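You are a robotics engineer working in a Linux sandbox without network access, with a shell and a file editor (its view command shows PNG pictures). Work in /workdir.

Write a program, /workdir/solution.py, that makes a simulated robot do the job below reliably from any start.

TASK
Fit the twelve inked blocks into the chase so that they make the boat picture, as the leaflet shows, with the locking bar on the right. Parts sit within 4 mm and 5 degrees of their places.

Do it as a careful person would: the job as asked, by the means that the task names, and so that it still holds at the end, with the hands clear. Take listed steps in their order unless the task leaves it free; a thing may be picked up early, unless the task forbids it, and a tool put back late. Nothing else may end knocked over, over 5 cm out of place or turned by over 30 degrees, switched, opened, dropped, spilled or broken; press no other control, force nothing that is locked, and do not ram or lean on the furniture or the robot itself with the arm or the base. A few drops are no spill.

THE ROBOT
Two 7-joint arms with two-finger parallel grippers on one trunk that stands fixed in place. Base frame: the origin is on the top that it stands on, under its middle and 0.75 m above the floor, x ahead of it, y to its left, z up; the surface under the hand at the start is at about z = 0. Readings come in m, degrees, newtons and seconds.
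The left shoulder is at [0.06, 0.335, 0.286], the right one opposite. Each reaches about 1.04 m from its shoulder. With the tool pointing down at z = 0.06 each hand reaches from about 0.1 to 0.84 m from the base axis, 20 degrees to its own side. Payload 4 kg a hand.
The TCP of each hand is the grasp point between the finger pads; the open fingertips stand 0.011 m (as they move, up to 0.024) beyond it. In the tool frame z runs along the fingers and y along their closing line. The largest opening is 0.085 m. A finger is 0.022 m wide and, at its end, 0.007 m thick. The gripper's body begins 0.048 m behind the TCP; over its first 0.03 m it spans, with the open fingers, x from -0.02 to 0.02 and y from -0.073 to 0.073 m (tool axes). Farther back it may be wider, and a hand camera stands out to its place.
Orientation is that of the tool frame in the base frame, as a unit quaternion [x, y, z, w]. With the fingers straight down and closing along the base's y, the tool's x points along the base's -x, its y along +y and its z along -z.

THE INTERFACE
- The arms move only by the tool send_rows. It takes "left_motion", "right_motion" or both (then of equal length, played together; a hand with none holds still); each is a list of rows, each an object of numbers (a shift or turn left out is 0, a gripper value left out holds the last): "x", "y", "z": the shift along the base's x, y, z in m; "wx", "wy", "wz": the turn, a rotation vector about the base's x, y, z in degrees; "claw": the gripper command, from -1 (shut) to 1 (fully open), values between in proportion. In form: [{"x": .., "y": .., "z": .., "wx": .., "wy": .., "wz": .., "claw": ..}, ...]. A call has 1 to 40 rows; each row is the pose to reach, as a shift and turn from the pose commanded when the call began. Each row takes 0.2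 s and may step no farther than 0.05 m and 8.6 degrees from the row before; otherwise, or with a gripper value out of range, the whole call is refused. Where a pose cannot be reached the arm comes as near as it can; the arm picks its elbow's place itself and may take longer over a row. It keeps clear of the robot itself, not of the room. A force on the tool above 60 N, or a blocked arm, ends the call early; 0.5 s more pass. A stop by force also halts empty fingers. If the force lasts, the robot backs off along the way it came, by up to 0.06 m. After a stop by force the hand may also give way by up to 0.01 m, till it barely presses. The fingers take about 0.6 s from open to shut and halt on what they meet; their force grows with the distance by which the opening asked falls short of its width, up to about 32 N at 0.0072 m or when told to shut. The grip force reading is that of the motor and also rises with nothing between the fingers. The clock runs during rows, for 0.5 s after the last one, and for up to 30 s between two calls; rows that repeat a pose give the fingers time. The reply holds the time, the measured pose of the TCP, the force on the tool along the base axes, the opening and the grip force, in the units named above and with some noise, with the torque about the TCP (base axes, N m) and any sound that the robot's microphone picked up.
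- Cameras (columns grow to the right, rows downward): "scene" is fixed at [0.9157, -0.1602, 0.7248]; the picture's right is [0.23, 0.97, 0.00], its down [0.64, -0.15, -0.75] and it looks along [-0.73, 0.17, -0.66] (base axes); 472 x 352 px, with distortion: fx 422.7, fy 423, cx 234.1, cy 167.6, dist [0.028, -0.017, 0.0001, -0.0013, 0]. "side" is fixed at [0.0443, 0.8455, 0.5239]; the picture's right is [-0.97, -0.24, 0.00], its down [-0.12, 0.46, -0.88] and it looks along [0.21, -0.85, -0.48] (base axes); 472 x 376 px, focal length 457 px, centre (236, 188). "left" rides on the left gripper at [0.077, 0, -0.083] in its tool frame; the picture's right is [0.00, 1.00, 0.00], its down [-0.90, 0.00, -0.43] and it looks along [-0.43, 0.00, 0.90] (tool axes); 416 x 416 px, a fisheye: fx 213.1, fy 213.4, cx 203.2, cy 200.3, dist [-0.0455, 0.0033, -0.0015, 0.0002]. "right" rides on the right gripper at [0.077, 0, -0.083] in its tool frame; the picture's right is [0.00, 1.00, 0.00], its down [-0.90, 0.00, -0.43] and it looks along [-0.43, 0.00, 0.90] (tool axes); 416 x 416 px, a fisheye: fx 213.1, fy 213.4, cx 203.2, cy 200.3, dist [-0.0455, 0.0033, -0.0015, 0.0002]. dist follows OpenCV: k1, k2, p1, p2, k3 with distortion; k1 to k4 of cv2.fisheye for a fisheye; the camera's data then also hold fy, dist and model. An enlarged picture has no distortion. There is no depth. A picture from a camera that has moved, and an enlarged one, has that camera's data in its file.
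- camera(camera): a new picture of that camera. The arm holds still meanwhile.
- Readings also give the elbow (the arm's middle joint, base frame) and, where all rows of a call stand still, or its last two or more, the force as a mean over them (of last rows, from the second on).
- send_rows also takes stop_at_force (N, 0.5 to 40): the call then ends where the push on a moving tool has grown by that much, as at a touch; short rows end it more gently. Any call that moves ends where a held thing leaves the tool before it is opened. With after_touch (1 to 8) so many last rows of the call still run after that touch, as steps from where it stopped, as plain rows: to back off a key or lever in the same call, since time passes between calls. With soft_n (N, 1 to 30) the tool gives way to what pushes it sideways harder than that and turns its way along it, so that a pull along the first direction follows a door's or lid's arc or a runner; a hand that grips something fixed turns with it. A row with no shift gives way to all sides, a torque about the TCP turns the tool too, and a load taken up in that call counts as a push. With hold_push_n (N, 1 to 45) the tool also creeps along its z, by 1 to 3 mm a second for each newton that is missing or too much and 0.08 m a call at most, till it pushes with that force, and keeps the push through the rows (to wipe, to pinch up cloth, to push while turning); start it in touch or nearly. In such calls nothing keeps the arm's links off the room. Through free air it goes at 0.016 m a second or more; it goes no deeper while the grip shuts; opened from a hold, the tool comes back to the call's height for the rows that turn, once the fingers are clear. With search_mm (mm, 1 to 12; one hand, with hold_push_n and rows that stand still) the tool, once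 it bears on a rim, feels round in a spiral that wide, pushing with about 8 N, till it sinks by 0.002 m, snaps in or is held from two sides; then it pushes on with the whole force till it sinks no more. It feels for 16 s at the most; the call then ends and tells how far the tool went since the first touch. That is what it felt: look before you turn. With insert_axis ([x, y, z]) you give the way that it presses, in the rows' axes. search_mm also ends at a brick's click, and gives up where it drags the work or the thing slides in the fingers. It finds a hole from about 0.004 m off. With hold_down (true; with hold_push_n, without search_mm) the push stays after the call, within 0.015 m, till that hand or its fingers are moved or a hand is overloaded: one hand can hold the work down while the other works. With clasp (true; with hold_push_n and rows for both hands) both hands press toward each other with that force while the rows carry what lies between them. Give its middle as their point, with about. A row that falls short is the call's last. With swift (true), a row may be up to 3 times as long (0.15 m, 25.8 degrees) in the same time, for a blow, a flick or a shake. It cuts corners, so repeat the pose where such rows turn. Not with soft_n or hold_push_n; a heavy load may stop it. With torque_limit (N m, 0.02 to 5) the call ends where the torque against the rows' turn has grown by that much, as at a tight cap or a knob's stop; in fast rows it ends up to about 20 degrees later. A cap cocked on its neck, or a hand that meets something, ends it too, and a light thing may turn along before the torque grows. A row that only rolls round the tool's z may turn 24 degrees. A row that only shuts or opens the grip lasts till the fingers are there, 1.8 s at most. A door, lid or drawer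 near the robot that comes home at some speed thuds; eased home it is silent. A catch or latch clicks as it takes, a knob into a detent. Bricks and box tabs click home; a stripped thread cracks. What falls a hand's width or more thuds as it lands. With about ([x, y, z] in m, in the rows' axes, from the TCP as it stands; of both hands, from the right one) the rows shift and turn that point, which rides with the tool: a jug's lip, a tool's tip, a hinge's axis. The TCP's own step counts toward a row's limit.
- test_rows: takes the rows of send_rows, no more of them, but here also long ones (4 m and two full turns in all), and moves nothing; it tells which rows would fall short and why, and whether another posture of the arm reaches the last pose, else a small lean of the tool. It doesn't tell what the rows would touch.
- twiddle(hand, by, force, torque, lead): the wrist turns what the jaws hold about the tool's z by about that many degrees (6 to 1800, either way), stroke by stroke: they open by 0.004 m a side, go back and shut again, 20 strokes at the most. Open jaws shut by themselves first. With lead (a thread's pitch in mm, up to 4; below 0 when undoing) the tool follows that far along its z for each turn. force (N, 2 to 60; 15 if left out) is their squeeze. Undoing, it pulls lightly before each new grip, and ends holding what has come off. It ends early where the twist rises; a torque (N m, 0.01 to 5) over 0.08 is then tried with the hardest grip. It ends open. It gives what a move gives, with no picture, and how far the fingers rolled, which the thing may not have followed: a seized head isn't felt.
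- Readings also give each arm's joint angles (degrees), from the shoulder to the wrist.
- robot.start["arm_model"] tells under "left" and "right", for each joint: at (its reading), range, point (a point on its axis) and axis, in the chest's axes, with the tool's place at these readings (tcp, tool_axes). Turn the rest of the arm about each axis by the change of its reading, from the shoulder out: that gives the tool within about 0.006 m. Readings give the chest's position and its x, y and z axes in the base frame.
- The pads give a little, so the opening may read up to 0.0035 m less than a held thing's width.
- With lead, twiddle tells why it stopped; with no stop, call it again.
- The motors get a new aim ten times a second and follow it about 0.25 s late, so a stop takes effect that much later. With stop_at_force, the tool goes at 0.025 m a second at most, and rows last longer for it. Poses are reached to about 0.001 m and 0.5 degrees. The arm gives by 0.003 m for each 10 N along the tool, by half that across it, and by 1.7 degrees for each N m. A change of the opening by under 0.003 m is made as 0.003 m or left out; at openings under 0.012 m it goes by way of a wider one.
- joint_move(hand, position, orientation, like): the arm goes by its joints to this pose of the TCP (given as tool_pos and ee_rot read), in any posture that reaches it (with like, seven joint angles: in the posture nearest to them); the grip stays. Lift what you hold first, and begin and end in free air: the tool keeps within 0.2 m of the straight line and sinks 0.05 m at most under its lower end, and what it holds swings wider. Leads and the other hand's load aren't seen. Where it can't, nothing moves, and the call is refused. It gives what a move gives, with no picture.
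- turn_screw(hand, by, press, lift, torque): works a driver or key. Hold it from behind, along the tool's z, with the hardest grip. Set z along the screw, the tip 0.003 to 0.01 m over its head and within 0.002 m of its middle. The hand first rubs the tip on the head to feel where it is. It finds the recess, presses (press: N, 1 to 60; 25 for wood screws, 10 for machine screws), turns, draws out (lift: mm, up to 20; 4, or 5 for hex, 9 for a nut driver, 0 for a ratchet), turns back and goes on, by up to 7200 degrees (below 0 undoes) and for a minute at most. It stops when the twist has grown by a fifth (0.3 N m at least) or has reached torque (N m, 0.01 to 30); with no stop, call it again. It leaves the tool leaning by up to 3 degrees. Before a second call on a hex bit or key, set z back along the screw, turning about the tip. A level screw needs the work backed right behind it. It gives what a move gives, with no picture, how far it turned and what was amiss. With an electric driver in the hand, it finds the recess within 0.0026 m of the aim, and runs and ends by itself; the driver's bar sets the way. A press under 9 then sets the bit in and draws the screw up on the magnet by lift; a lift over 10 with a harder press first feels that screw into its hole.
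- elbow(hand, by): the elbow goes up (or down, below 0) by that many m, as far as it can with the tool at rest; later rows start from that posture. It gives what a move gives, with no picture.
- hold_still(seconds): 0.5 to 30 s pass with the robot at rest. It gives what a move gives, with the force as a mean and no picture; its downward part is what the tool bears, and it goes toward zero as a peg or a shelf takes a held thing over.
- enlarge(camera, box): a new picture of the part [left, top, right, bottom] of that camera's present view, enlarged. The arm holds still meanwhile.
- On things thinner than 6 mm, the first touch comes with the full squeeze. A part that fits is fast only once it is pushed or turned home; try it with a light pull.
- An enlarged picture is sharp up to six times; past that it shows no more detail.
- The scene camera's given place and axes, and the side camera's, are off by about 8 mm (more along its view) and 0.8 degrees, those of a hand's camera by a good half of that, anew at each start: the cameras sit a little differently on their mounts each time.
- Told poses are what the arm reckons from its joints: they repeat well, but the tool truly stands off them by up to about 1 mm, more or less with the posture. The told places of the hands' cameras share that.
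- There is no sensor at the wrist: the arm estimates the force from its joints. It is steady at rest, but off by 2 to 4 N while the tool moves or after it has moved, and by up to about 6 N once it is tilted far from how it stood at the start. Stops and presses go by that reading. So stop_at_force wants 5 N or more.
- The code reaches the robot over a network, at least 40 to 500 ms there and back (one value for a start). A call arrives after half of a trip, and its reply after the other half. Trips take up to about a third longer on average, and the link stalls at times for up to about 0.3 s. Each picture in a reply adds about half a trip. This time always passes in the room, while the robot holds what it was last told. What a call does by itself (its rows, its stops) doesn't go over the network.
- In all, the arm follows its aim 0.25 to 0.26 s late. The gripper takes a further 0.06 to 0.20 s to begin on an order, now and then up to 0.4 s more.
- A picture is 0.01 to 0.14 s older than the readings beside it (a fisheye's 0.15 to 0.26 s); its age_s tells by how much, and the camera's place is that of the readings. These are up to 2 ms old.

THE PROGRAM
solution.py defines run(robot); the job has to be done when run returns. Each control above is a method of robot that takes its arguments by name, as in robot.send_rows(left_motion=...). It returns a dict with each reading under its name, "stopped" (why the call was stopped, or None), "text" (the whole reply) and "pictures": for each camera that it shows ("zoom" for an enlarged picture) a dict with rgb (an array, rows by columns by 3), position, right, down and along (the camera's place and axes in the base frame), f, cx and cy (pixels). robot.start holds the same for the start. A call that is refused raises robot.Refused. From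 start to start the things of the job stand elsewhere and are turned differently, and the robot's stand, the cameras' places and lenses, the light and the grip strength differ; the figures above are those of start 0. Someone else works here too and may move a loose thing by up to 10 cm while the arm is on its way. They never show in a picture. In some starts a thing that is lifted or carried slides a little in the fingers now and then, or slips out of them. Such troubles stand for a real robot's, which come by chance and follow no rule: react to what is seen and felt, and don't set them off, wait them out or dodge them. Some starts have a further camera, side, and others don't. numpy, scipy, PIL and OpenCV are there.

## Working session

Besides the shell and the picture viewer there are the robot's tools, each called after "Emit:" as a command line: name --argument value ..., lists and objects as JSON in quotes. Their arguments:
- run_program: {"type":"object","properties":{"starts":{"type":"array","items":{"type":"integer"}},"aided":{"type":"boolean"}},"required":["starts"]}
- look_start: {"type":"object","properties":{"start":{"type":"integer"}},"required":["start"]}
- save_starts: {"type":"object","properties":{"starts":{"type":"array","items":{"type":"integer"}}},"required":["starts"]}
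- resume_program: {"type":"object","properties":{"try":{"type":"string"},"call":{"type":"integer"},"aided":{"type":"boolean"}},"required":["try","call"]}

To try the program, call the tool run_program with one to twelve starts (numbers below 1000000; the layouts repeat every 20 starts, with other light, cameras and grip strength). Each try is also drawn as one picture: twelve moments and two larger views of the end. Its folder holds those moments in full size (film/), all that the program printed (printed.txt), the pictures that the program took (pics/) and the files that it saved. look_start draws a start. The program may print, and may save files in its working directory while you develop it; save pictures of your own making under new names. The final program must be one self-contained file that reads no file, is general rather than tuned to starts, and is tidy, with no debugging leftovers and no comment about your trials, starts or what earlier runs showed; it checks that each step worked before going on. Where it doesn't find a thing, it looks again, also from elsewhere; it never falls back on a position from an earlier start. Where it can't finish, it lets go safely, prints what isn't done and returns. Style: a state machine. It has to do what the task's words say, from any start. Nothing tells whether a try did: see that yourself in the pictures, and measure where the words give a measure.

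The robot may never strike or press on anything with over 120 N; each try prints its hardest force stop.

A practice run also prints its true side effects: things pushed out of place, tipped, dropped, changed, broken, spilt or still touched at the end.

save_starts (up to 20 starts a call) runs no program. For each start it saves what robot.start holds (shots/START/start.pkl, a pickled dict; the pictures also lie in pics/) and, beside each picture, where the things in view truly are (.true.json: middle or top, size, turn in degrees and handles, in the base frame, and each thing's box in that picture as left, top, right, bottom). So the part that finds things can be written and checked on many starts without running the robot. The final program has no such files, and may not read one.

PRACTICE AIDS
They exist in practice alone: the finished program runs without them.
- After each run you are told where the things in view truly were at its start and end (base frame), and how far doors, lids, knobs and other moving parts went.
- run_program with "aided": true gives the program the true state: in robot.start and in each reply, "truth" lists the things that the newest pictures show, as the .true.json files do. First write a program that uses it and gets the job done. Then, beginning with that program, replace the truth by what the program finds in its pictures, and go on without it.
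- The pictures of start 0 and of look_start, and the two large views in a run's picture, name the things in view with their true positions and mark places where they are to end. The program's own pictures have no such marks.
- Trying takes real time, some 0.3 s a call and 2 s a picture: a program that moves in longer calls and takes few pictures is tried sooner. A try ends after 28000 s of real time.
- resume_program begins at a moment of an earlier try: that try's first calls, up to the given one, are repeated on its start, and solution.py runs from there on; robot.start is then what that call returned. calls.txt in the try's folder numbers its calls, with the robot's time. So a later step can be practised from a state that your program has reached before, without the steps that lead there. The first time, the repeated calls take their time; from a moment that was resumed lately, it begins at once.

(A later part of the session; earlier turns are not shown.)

Emit:
run_program --starts '[6,30,37,38,4,7,12,14,15,17]' --aided true

```text
start 6: the program ran to its end; ended at 1396 s after 714 calls; force stops 0; side effects: none; picture: runs/011_start6/film.png
truly, at the start (base frame, m): hull block middle [0.332, 0.441, 0.023], turned -33.0 degrees; sea block middle [0.308, -0.194, 0.023], turned 37.0 degrees; wake block middle [0.28, 0.553, 0.023], turned -136.0 degrees; dawn sky block middle [0.418, -0.265, 0.023], turned -56.0 degrees; headland block middle [0.144, -0.096, 0.017], turned 76.0 degrees; jib block middle [0.313, 0.341, 0.023], turned -14.0 degrees; locking bar middle [0.405, 0.12, 0.022], turned 0.0 degrees; sail block middle [0.214, 0.304, 0.023], turned -105.0 degrees; hill block middle [0.388, -0.069, 0.023], turned -75.0 degrees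; cloud block middle [0.217, 0.43, 0.023], turned -10.0 degrees; topsail block middle [0.299, -0.07, 0.023], turned -170.0 degrees; sun block middle [0.386, 0.312, 0.023], turned -115.0 degrees; gull block middle [0.136, -0.212, 0.017], turned 35.0 degrees; napkin middle [0.562, 0.527, 0.018], its own corners [[0.598, 0.561, 0.001], [0.642, 0.478, 0.001], [0.567, 0.6, 0.001], [0.527, 0.62, 0.001]], 22% lying open; woodcut leaflet middle [0.575, 0.059, 0.133], turned -91.0 degrees; printing chase middle [0.275, 0.12, 0.019], turned -90.0 degrees
truly, at the end (base frame, m): hull block middle [0.227, 0.131, 0.027], turned -90.0 degrees; sea block middle [0.227, 0.192, 0.027], turned -90.0 degrees; wake block middle [0.227, 0.07, 0.027], turned -90.0 degrees; dawn sky block middle [0.32, 0.161, 0.027], turned -90.0 degrees; headland block middle [0.273, 0.187, 0.027], turned -90.0 degrees; jib block middle [0.273, 0.153, 0.027], turned -90.0 degrees; locking bar middle [0.274, 0.031, 0.026], turned -90.0 degrees; sail block middle [0.273, 0.105, 0.027], turned -90.0 degrees; hill block middle [0.273, 0.071, 0.027], turned -90.0 degrees; cloud block middle [0.32, 0.197, 0.027], turned -90.0 degrees; topsail block middle [0.319, 0.128, 0.027], turned -90.0 degrees; sun block middle [0.32, 0.061, 0.027], turned -90.0 degrees; gull block middle [0.32, 0.098, 0.027], turned -90.0 degrees; napkin middle [0.562, 0.527, 0.018], its own corners [[0.598, 0.561, 0.001], [0.642, 0.478, 0.001], [0.567, 0.6, 0.001], [0.527, 0.62, 0.001]], 22% lying open
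1 notes; ['All parts are in the chase.'] real 1667

start 30: the program ran to its end; ended at 1504 s after 756 calls; force stops 0; side effects: none; picture: runs/011_start30/film.png
truly, at the start (base frame, m): hull block middle [0.396, 0.469, 0.023], turned 119.0 degrees; sea block middle [0.345, -0.29, 0.023], turned 6.0 degrees; wake block middle [0.299, 0.408, 0.023], turned -18.0 degrees; dawn sky block middle [0.449, -0.309, 0.02], turned 115.0 degrees; headland block middle [0.204, -0.163, 0.023], turned 31.0 degrees; jib block middle [0.298, 0.275, 0.023], turned -70.0 degrees; locking bar middle [0.405, 0.07, 0.022], turned 0.0 degrees; sail block middle [0.214, 0.254, 0.023], turned -105.0 degrees; hill block middle [0.388, -0.119, 0.023], turned -75.0 degrees; cloud block middle [0.217, 0.38, 0.023], turned -10.0 degrees; topsail block middle [0.299, -0.12, 0.023], turned -170.0 degrees; sun block middle [0.406, 0.235, 0.023], turned -118.0 degrees; gull block middle [0.176, -0.332, 0.023], turned 61.0 degrees; woodcut leaflet middle [0.583, 0.174, 0.133], turned -88.0 degrees; woodcut board middle [0.305, 0.07, 0.006], turned -90.0 degrees; printing chase middle [0.275, 0.07, 0.019], turned -90.0 degrees
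truly, at the end (base frame, m): hull block middle [0.227, 0.081, 0.027], turned -90.0 degrees; sea block middle [0.227, 0.142, 0.027], turned -90.0 degrees; wake block middle [0.227, 0.02, 0.027], turned -90.0 degrees; dawn sky block middle [0.321, 0.112, 0.027], turned -90.0 degrees; headland block middle [0.273, 0.136, 0.027], turned -90.0 degrees; jib block middle [0.272, 0.103, 0.027], turned -90.0 degrees; locking bar middle [0.274, -0.018, 0.026], turned -90.0 degrees; sail block middle [0.273, 0.054, 0.027], turned -90.0 degrees; hill block middle [0.273, 0.021, 0.027], turned -90.0 degrees; cloud block middle [0.319, 0.148, 0.027], turned -90.0 degrees; topsail block middle [0.32, 0.079, 0.027], turned -90.0 degrees; sun block middle [0.32, 0.011, 0.027], turned -90.0 degrees; gull block middle [0.319, 0.049, 0.027], turned -90.0 degrees; napkin middle [0.562, 0.477, 0.018], its own corners [[0.598, 0.511, 0.001], [0.642, 0.428, 0.001], [0.567, 0.55, 0.001], [0.527, 0.57, 0.001]], 22% lying open
3 notes; ['All parts are in the chase.'] real 1808

start 37: the program ran to its end; ended at 1297 s after 574 calls; force stops 0; side effects: none; picture: runs/011_start37/film.png
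truly, at the start (base frame, m): hull block middle [0.384, 0.241, 0.023], turned 62.0 degrees; sea block middle [0.285, -0.385, 0.023], turned -111.0 degrees; wake block middle [0.328, 0.371, 0.02], turned 166.0 degrees; dawn sky block middle [0.383, -0.432, 0.023], turned 26.0 degrees; headland block middle [0.212, -0.28, 0.023], turned -100.0 degrees; jib block middle [0.298, 0.125, 0.023], turned -70.0 degrees; locking bar middle [0.405, -0.08, 0.022], turned 0.0 degrees; sail block middle [0.214, 0.104, 0.023], turned -105.0 degrees; hill block middle [0.411, -0.249, 0.023], turned 131.0 degrees; cloud block middle [0.217, 0.23, 0.023], turned -10.0 degrees; topsail block middle [0.299, -0.27, 0.023], turned -170.0 degrees; sun block middle [0.386, 0.112, 0.023], turned -115.0 degrees; gull block middle [0.174, -0.466, 0.023], turned -108.0 degrees; printing chase middle [0.275, -0.08, 0.019], turned -90.0 degrees; woodcut board middle [0.305, -0.08, 0.006], turned -90.0 degrees; woodcut leaflet middle [0.582, -0.093, 0.133], turned -93.0 degrees
truly, at the end (base frame, m): hull block middle [0.227, -0.069, 0.027], turned -90.0 degrees; sea block middle [0.227, -0.008, 0.027], turned -90.0 degrees; wake block middle [0.227, -0.13, 0.027], turned -90.0 degrees; dawn sky block middle [0.319, -0.038, 0.027], turned -90.0 degrees; headland block middle [0.273, -0.013, 0.027], turned -90.0 degrees; jib block middle [0.273, -0.047, 0.027], turned -90.0 degrees; locking bar middle [0.274, -0.168, 0.026], turned -90.0 degrees; sail block middle [0.273, -0.095, 0.027], turned -90.0 degrees; hill block middle [0.273, -0.129, 0.027], turned -90.0 degrees; cloud block middle [0.319, -0.002, 0.027], turned -90.0 degrees; topsail block middle [0.319, -0.071, 0.027], turned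 -90.0 degrees; sun block middle [0.32, -0.139, 0.027], turned -90.0 degrees; gull block middle [0.319, -0.101, 0.027], turned -90.0 degrees; napkin middle [0.562, 0.327, 0.018], its own corners [[0.598, 0.361, 0.001], [0.642, 0.278, 0.001], [0.567, 0.4, 0.001], [0.527, 0.42, 0.001]], 22% lying open
6 notes; ['All parts are in the chase.'] real 1524

start 38: the program ran to its end; ended at 1243 s after 645 calls; force stops 0; side effects: none; picture: runs/011_start38/film.png
truly, at the start (base frame, m): hull block middle [0.39, 0.349, 0.023], turned -82.0 degrees; sea block middle [0.303, -0.361, 0.023], turned 158.0 degrees; wake block middle [0.306, 0.363, 0.023], turned -138.0 degrees; dawn sky block middle [0.389, -0.313, 0.023], turned -120.0 degrees; headland block middle [0.134, -0.17, 0.011], turned 109.0 degrees; jib block middle [0.298, 0.225, 0.023], turned -70.0 degrees; locking bar middle [0.405, 0.02, 0.022], turned 0.0 degrees; sail block middle [0.214, 0.204, 0.023], turned -105.0 degrees; hill block middle [0.421, -0.129, 0.023], turned -66.0 degrees; cloud block middle [0.217, 0.33, 0.023], turned -10.0 degrees; topsail block middle [0.299, -0.17, 0.023], turned -170.0 degrees; sun block middle [0.407, 0.156, 0.023], turned 145.0 degrees; gull block middle [0.162, -0.308, 0.021], turned -175.0 degrees; woodcut leaflet middle [0.585, -0.063, 0.133], turned -93.0 degrees; woodcut board middle [0.305, 0.02, 0.006], turned -90.0 degrees; napkin middle [0.562, 0.427, 0.018], its own corners [[0.598, 0.461, 0.001], [0.642, 0.378, 0.001], [0.567, 0.5, 0.001], [0.527, 0.52, 0.001]], 22% lying open
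truly, at the end (base frame, m): hull block middle [0.227, 0.031, 0.027], turned -90.0 degrees; sea block middle [0.227, 0.092, 0.027], turned -90.0 degrees; wake block middle [0.227, -0.03, 0.027], turned -90.0 degrees; dawn sky block middle [0.32, 0.062, 0.027], turned -90.0 degrees; headland block middle [0.273, 0.087, 0.027], turned -90.0 degrees; jib block middle [0.273, 0.053, 0.027], turned -90.0 degrees; locking bar middle [0.275, -0.068, 0.026], turned 90.0 degrees; sail block middle [0.273, 0.005, 0.027], turned -90.0 degrees; hill block middle [0.273, -0.029, 0.027], turned -90.0 degrees; cloud block middle [0.32, 0.098, 0.027], turned -90.0 degrees; topsail block middle [0.319, 0.029, 0.027], turned -90.0 degrees; sun block middle [0.321, -0.039, 0.027], turned -90.0 degrees; gull block middle [0.32, -0.001, 0.027], turned -90.0 degrees; napkin middle [0.562, 0.427, 0.018], its own corners [[0.598, 0.461, 0.001], [0.642, 0.378, 0.001], [0.567, 0.5, 0.001], [0.527, 0.52, 0.001]], 22% lying open
4 notes; ['All parts are in the chase.'] real 1521

start 4: the program ran to its end; ended at 1670 s after 740 calls; force stops 0; side effects: none; picture: runs/011_start4/film.png
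truly, at the start (base frame, m): hull block middle [0.403, 0.462, 0.023], turned -126.0 degrees; sea block middle [0.302, -0.234, 0.023], turned -65.0 degrees; wake block middle [0.288, 0.529, 0.023], turned -11.0 degrees; dawn sky block middle [0.408, -0.191, 0.023], turned 59.0 degrees; headland block middle [0.212, -0.08, 0.023], turned -100.0 degrees; jib block middle [0.293, 0.311, 0.023], turned 9.0 degrees; locking bar middle [0.432, 0.06, 0.022], turned 15.0 degrees; sail block middle [0.213, 0.304, 0.023], turned -105.0 degrees; hill block middle [0.418, -0.076, 0.023], turned 62.0 degrees; cloud block middle [0.217, 0.43, 0.023], turned -10.0 degrees; topsail block middle [0.299, -0.07, 0.023], turned -170.0 degrees; sun block middle [0.369, 0.288, 0.023], turned 10.0 degrees; gull block middle [0.148, -0.268, 0.017], turned 179.0 degrees; napkin middle [0.562, 0.527, 0.018], its own corners [[0.598, 0.561, 0.001], [0.642, 0.478, 0.001], [0.567, 0.6, 0.001], [0.527, 0.62, 0.001]], 22% lying open; woodcut leaflet middle [0.583, 0.19, 0.133], turned -90.0 degrees; woodcut board middle [0.305, 0.12, 0.006], turned -90.0 degrees
truly, at the end (base frame, m): hull block middle [0.227, 0.131, 0.027], turned -90.0 degrees; sea block middle [0.227, 0.192, 0.027], turned -90.0 degrees; wake block middle [0.227, 0.07, 0.027], turned -90.0 degrees; dawn sky block middle [0.32, 0.161, 0.027], turned -90.0 degrees; headland block middle [0.273, 0.186, 0.027], turned -90.0 degrees; jib block middle [0.273, 0.153, 0.027], turned -90.0 degrees; locking bar middle [0.274, 0.032, 0.026], turned -90.0 degrees; sail block middle [0.273, 0.105, 0.027], turned -90.0 degrees; hill block middle [0.273, 0.071, 0.027], turned -90.0 degrees; cloud block middle [0.32, 0.197, 0.027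], turned -90.0 degrees; topsail block middle [0.319, 0.129, 0.027], turned -90.0 degrees; sun block middle [0.321, 0.061, 0.027], turned -90.0 degrees; gull block middle [0.319, 0.099, 0.027], turned -90.0 degrees; napkin middle [0.562, 0.527, 0.018], its own corners [[0.598, 0.561, 0.001], [0.642, 0.478, 0.001], [0.567, 0.6, 0.001], [0.527, 0.62, 0.001]], 22% lying open
8 notes; ['All parts are in the chase.'] real 1947

start 7: the program ran to its end; ended at 1290 s after 652 calls; force stops 0; side effects: none; picture: runs/011_start7/film.png
truly, at the start (base frame, m): hull block middle [0.375, 0.367, 0.023], turned -101.0 degrees; sea block middle [0.306, -0.281, 0.023], turned -113.0 degrees; wake block middle [0.299, 0.375, 0.023], turned 80.0 degrees; dawn sky block middle [0.424, -0.348, 0.023], turned 27.0 degrees; headland block middle [0.165, -0.209, 0.022], turned -19.0 degrees; jib block middle [0.298, 0.225, 0.023], turned -70.0 degrees; locking bar middle [0.4, 0.069, 0.022], turned 19.0 degrees; sail block middle [0.214, 0.204, 0.023], turned -105.0 degrees; hill block middle [0.388, -0.169, 0.023], turned -75.0 degrees; cloud block middle [0.217, 0.33, 0.023], turned -10.0 degrees; topsail block middle [0.308, -0.145, 0.023], turned 79.0 degrees; sun block middle [0.41, 0.228, 0.023], turned 18.0 degrees; gull block middle [0.187, -0.321, 0.023], turned 127.0 degrees; woodcut leaflet middle [0.579, -0.058, 0.133], turned -85.0 degrees; woodcut board middle [0.305, 0.02, 0.006], turned -90.0 degrees; printing chase middle [0.275, 0.02, 0.019], turned -90.0 degrees
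truly, at the end (base frame, m): hull block middle [0.227, 0.031, 0.027], turned -90.0 degrees; sea block middle [0.227, 0.092, 0.027], turned -90.0 degrees; wake block middle [0.227, -0.03, 0.027], turned -90.0 degrees; dawn sky block middle [0.319, 0.061, 0.027], turned -90.0 degrees; headland block middle [0.273, 0.087, 0.027], turned -90.0 degrees; jib block middle [0.273, 0.053, 0.027], turned -90.0 degrees; locking bar middle [0.275, -0.071, 0.026], turned -90.0 degrees; sail block middle [0.273, 0.002, 0.027], turned -90.0 degrees; hill block middle [0.274, -0.032, 0.027], turned -90.0 degrees; cloud block middle [0.32, 0.098, 0.027], turned -91.0 degrees; topsail block middle [0.32, 0.028, 0.027], turned -90.0 degrees; sun block middle [0.32, -0.04, 0.027], turned -90.0 degrees; gull block middle [0.32, -0.002, 0.027], turned -90.0 degrees; napkin middle [0.562, 0.427, 0.018], its own corners [[0.598, 0.461, 0.001], [0.642, 0.378, 0.001], [0.567, 0.5, 0.001], [0.527, 0.52, 0.001]], 22% lying open
5 notes; ['All parts are in the chase.'] real 1572

start 12: the program ran to its end; ended at 1214 s after 594 calls; force stops 0; side effects: none; picture: runs/011_start12/film.png
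truly, at the start (base frame, m): hull block middle [0.39, 0.349, 0.023], turned -82.0 degrees; sea block middle [0.307, -0.279, 0.023], turned 82.0 degrees; wake block middle [0.299, 0.375, 0.023], turned 80.0 degrees; dawn sky block middle [0.401, -0.344, 0.023], turned 63.0 degrees; headland block middle [0.136, -0.178, 0.011], turned 61.0 degrees; jib block middle [0.298, 0.225, 0.023], turned -70.0 degrees; locking bar middle [0.439, 0.032, 0.022], turned 4.0 degrees; sail block middle [0.213, 0.204, 0.023], turned -105.0 degrees; hill block middle [0.405, -0.189, 0.023], turned -63.0 degrees; cloud block middle [0.217, 0.33, 0.023], turned -10.0 degrees; topsail block middle [0.3, -0.156, 0.023], turned 123.0 degrees; sun block middle [0.417, 0.188, 0.023], turned -25.0 degrees; gull block middle [0.164, -0.271, 0.022], turned 53.0 degrees; woodcut leaflet middle [0.579, -0.005, 0.133], turned -91.0 degrees; napkin middle [0.562, 0.427, 0.018], its own corners [[0.598, 0.461, 0.001], [0.642, 0.378, 0.001], [0.567, 0.5, 0.001], [0.527, 0.52, 0.001]], 22% lying open; woodcut board middle [0.305, 0.02, 0.006], turned -90.0 degrees
truly, at the end (base frame, m): hull block middle [0.227, 0.031, 0.027], turned -90.0 degrees; sea block middle [0.227, 0.091, 0.027], turned -90.0 degrees; wake block middle [0.227, -0.031, 0.027], turned -90.0 degrees; dawn sky block middle [0.319, 0.061, 0.027], turned -90.0 degrees; headland block middle [0.273, 0.087, 0.027], turned -90.0 degrees; jib block middle [0.272, 0.053, 0.027], turned -90.0 degrees; locking bar middle [0.274, -0.068, 0.026], turned 90.0 degrees; sail block middle [0.273, 0.005, 0.027], turned -90.0 degrees; hill block middle [0.273, -0.029, 0.027], turned -90.0 degrees; cloud block middle [0.319, 0.098, 0.027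], turned -90.0 degrees; topsail block middle [0.319, 0.028, 0.027], turned -90.0 degrees; sun block middle [0.32, -0.039, 0.027], turned -90.0 degrees; gull block middle [0.32, -0.001, 0.027], turned -90.0 degrees; napkin middle [0.562, 0.427, 0.018], its own corners [[0.598, 0.461, 0.001], [0.642, 0.378, 0.001], [0.567, 0.5, 0.001], [0.527, 0.52, 0.001]], 22% lying open
2 notes; ['All parts are in the chase.'] real 1496

start 14: the program ran to its end; ended at 2133 s after 979 calls; force stops 0; side effects: none; picture: runs/011_start14/film.png
truly, at the start (base frame, m): hull block middle [0.364, 0.408, 0.023], turned 162.0 degrees; sea block middle [0.304, -0.183, 0.023], turned -45.0 degrees; wake block middle [0.299, 0.54, 0.023], turned -45.0 degrees; dawn sky block middle [0.389, -0.212, 0.023], turned -120.0 degrees; headland block middle [0.166, -0.118, 0.022], turned 43.0 degrees; jib block middle [0.298, 0.325, 0.023], turned -70.0 degrees; locking bar middle [0.435, 0.083, 0.022], turned -11.0 degrees; sail block middle [0.213, 0.304, 0.023], turned -105.0 degrees; hill block middle [0.388, -0.069, 0.023], turned -75.0 degrees; cloud block middle [0.217, 0.43, 0.023], turned -10.0 degrees; topsail block middle [0.299, -0.07, 0.023], turned -170.0 degrees; sun block middle [0.397, 0.26, 0.023], turned 164.0 degrees; gull block middle [0.126, -0.243, 0.011], turned -73.0 degrees; woodcut leaflet middle [0.586, 0.126, 0.133], turned -88.0 degrees; printing chase middle [0.275, 0.12, 0.019], turned -90.0 degrees; woodcut board middle [0.305, 0.12, 0.006], turned -90.0 degrees
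truly, at the end (base frame, m): hull block middle [0.227, 0.131, 0.027], turned -90.0 degrees; sea block middle [0.227, 0.192, 0.027], turned -90.0 degrees; wake block middle [0.227, 0.07, 0.027], turned -90.0 degrees; dawn sky block middle [0.319, 0.161, 0.027], turned -90.0 degrees; headland block middle [0.273, 0.187, 0.027], turned -90.0 degrees; jib block middle [0.273, 0.153, 0.027], turned -90.0 degrees; locking bar middle [0.274, 0.031, 0.026], turned -89.0 degrees; sail block middle [0.273, 0.105, 0.027], turned -90.0 degrees; hill block middle [0.273, 0.071, 0.027], turned -90.0 degrees; cloud block middle [0.319, 0.198, 0.027], turned -91.0 degrees; topsail block middle [0.319, 0.129, 0.027], turned -90.0 degrees; sun block middle [0.32, 0.061, 0.027], turned -90.0 degrees; gull block middle [0.32, 0.099, 0.027], turned -90.0 degrees; napkin middle [0.562, 0.527, 0.018], its own corners [[0.598, 0.561, 0.001], [0.642, 0.478, 0.001], [0.567, 0.6, 0.001], [0.527, 0.62, 0.001]], 22% lying open
9 notes; ['All parts are in the chase.'] real 2436

start 15: the program ran to its end; ended at 891 s after 424 calls; force stops 0; side effects: none; picture: runs/011_start15/film.png
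truly, at the start (base frame, m): hull block middle [0.394, 0.373, 0.023], turned -126.0 degrees; sea block middle [0.295, -0.316, 0.023], turned -11.0 degrees; wake block middle [0.299, 0.375, 0.023], turned 80.0 degrees; dawn sky block middle [0.405, -0.27, 0.023], turned -123.0 degrees; headland block middle [0.167, -0.203, 0.023], turned 13.0 degrees; jib block middle [0.298, 0.225, 0.023], turned -70.0 degrees; locking bar middle [0.395, -0.035, 0.022], turned 179.0 degrees; sail block middle [0.214, 0.204, 0.023], turned -105.0 degrees; hill block middle [0.388, -0.169, 0.023], turned -75.0 degrees; cloud block middle [0.217, 0.33, 0.023], turned -10.0 degrees; topsail block middle [0.31, -0.162, 0.023], turned -63.0 degrees; sun block middle [0.428, 0.142, 0.023], turned 80.0 degrees; gull block middle [0.16, -0.344, 0.02], turned -112.0 degrees; woodcut leaflet middle [0.589, 0.02, 0.133], turned -89.0 degrees; woodcut board middle [0.305, 0.02, 0.006], turned -90.0 degrees; printing chase middle [0.275, 0.02, 0.019], turned -90.0 degrees
truly, at the end (base frame, m): hull block middle [0.227, 0.031, 0.027], turned -90.0 degrees; sea block middle [0.227, 0.092, 0.027], turned -90.0 degrees; wake block middle [0.227, -0.031, 0.027], turned -90.0 degrees; dawn sky block middle [0.319, 0.062, 0.027], turned -90.0 degrees; headland block middle [0.273, 0.087, 0.027], turned -90.0 degrees; jib block middle [0.273, 0.053, 0.027], turned -90.0 degrees; locking bar middle [0.274, -0.068, 0.026], turned 90.0 degrees; sail block middle [0.273, 0.005, 0.027], turned -90.0 degrees; hill block middle [0.273, -0.03, 0.027], turned -90.0 degrees; cloud block middle [0.32, 0.098, 0.027], turned -91.0 degrees; topsail block middle [0.319, 0.029, 0.027], turned -90.0 degrees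; sun block middle [0.32, -0.04, 0.027], turned -90.0 degrees; gull block middle [0.319, -0.002, 0.027], turned -89.0 degrees; napkin middle [0.562, 0.427, 0.018], its own corners [[0.598, 0.461, 0.001], [0.642, 0.378, 0.001], [0.567, 0.5, 0.001], [0.527, 0.52, 0.001]], 22% lying open
0 notes; ['All parts are in the chase.'] real 1121

start 17: the program ran to its end; ended at 1343 s after 588 calls; force stops 0; side effects: none; picture: runs/011_start17/film.png
truly, at the start (base frame, m): hull block middle [0.384, 0.241, 0.023], turned 62.0 degrees; sea block middle [0.285, -0.385, 0.023], turned -111.0 degrees; wake block middle [0.328, 0.371, 0.02], turned 166.0 degrees; dawn sky block middle [0.383, -0.432, 0.023], turned 26.0 degrees; headland block middle [0.212, -0.28, 0.023], turned -100.0 degrees; jib block middle [0.298, 0.125, 0.023], turned -70.0 degrees; locking bar middle [0.405, -0.08, 0.022], turned 0.0 degrees; sail block middle [0.214, 0.104, 0.023], turned -105.0 degrees; hill block middle [0.411, -0.249, 0.023], turned 131.0 degrees; cloud block middle [0.217, 0.23, 0.023], turned -10.0 degrees; topsail block middle [0.299, -0.27, 0.023], turned -170.0 degrees; sun block middle [0.386, 0.112, 0.023], turned -115.0 degrees; gull block middle [0.174, -0.466, 0.023], turned -108.0 degrees; woodcut leaflet middle [0.582, -0.093, 0.133], turned -93.0 degrees; napkin middle [0.562, 0.327, 0.018], its own corners [[0.598, 0.361, 0.001], [0.642, 0.278, 0.001], [0.567, 0.4, 0.001], [0.527, 0.42, 0.001]], 22% lying open; woodcut board middle [0.305, -0.08, 0.006], turned -90.0 degrees
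truly, at the end (base frame, m): hull block middle [0.227, -0.069, 0.027], turned -90.0 degrees; sea block middle [0.227, -0.008, 0.027], turned -90.0 degrees; wake block middle [0.227, -0.13, 0.027], turned -90.0 degrees; dawn sky block middle [0.32, -0.038, 0.027], turned -90.0 degrees; headland block middle [0.273, -0.013, 0.027], turned -90.0 degrees; jib block middle [0.272, -0.047, 0.027], turned -90.0 degrees; locking bar middle [0.274, -0.168, 0.026], turned -90.0 degrees; sail block middle [0.272, -0.095, 0.027], turned -90.0 degrees; hill block middle [0.272, -0.129, 0.027], turned -90.0 degrees; cloud block middle [0.319, -0.002, 0.027], turned -89.0 degrees; topsail block middle [0.319, -0.071, 0.027], turned -90.0 degrees; sun block middle [0.32, -0.139, 0.027], turned -90.0 degrees; gull block middle [0.319, -0.101, 0.027], turned -90.0 degrees; napkin middle [0.562, 0.327, 0.018], its own corners [[0.598, 0.361, 0.001], [0.642, 0.278, 0.001], [0.567, 0.4, 0.001], [0.527, 0.42, 0.001]], 22% lying open
0 notes; ['All parts are in the chase.'] real 1567
```

```bash
cd /workdir && ls && wc -l src/* && cat build.sh && cat ev.sh
```

```text
build.sh
core.py
dv.py
ed.py
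ev.sh
lib0.py
lv.py
par.sh
pics
runs
shots
solution.py
src
src_008
src_011
start0
t1.py
t10.py
t11.py
t12.py
t13.py
t14.py
t15.py
t16.py
t17.py
t18.py
t19.py
t2.py
t3.py
t4.py
t5.py
t6.py
t7.py
t8.py
t9.py
v
  268 src/1_model.py
  594 src/2_vision.py
  196 src/3_arm.py
  260 src/4_plan.py
  503 src/5_job.py
  114 src/dev.py
 1935 total
cd /workdir; cat src/[0-9]_*.py > core.py
if [ "$1" = dev ]; then cat core.py src/dev.py > solution.py; else cp core.py solution.py; fi
# events of a run: drops, notes, body fits, turn-overs
grep -v -e ' lag ' -e survey -e STOP runs/$1/dev.txt | grep -e '##' -e '!!' -e BODY -e locate -e 'rest [0-9]' -e drag -e TROUBLE -e TEST -e REFUSED -e JOINTMOVE | sed -e 's/  */ /g' -e 's/ q\[.*//' -e 's/ tw .* roll/ roll/' | cut -c1-${2:-170}
```

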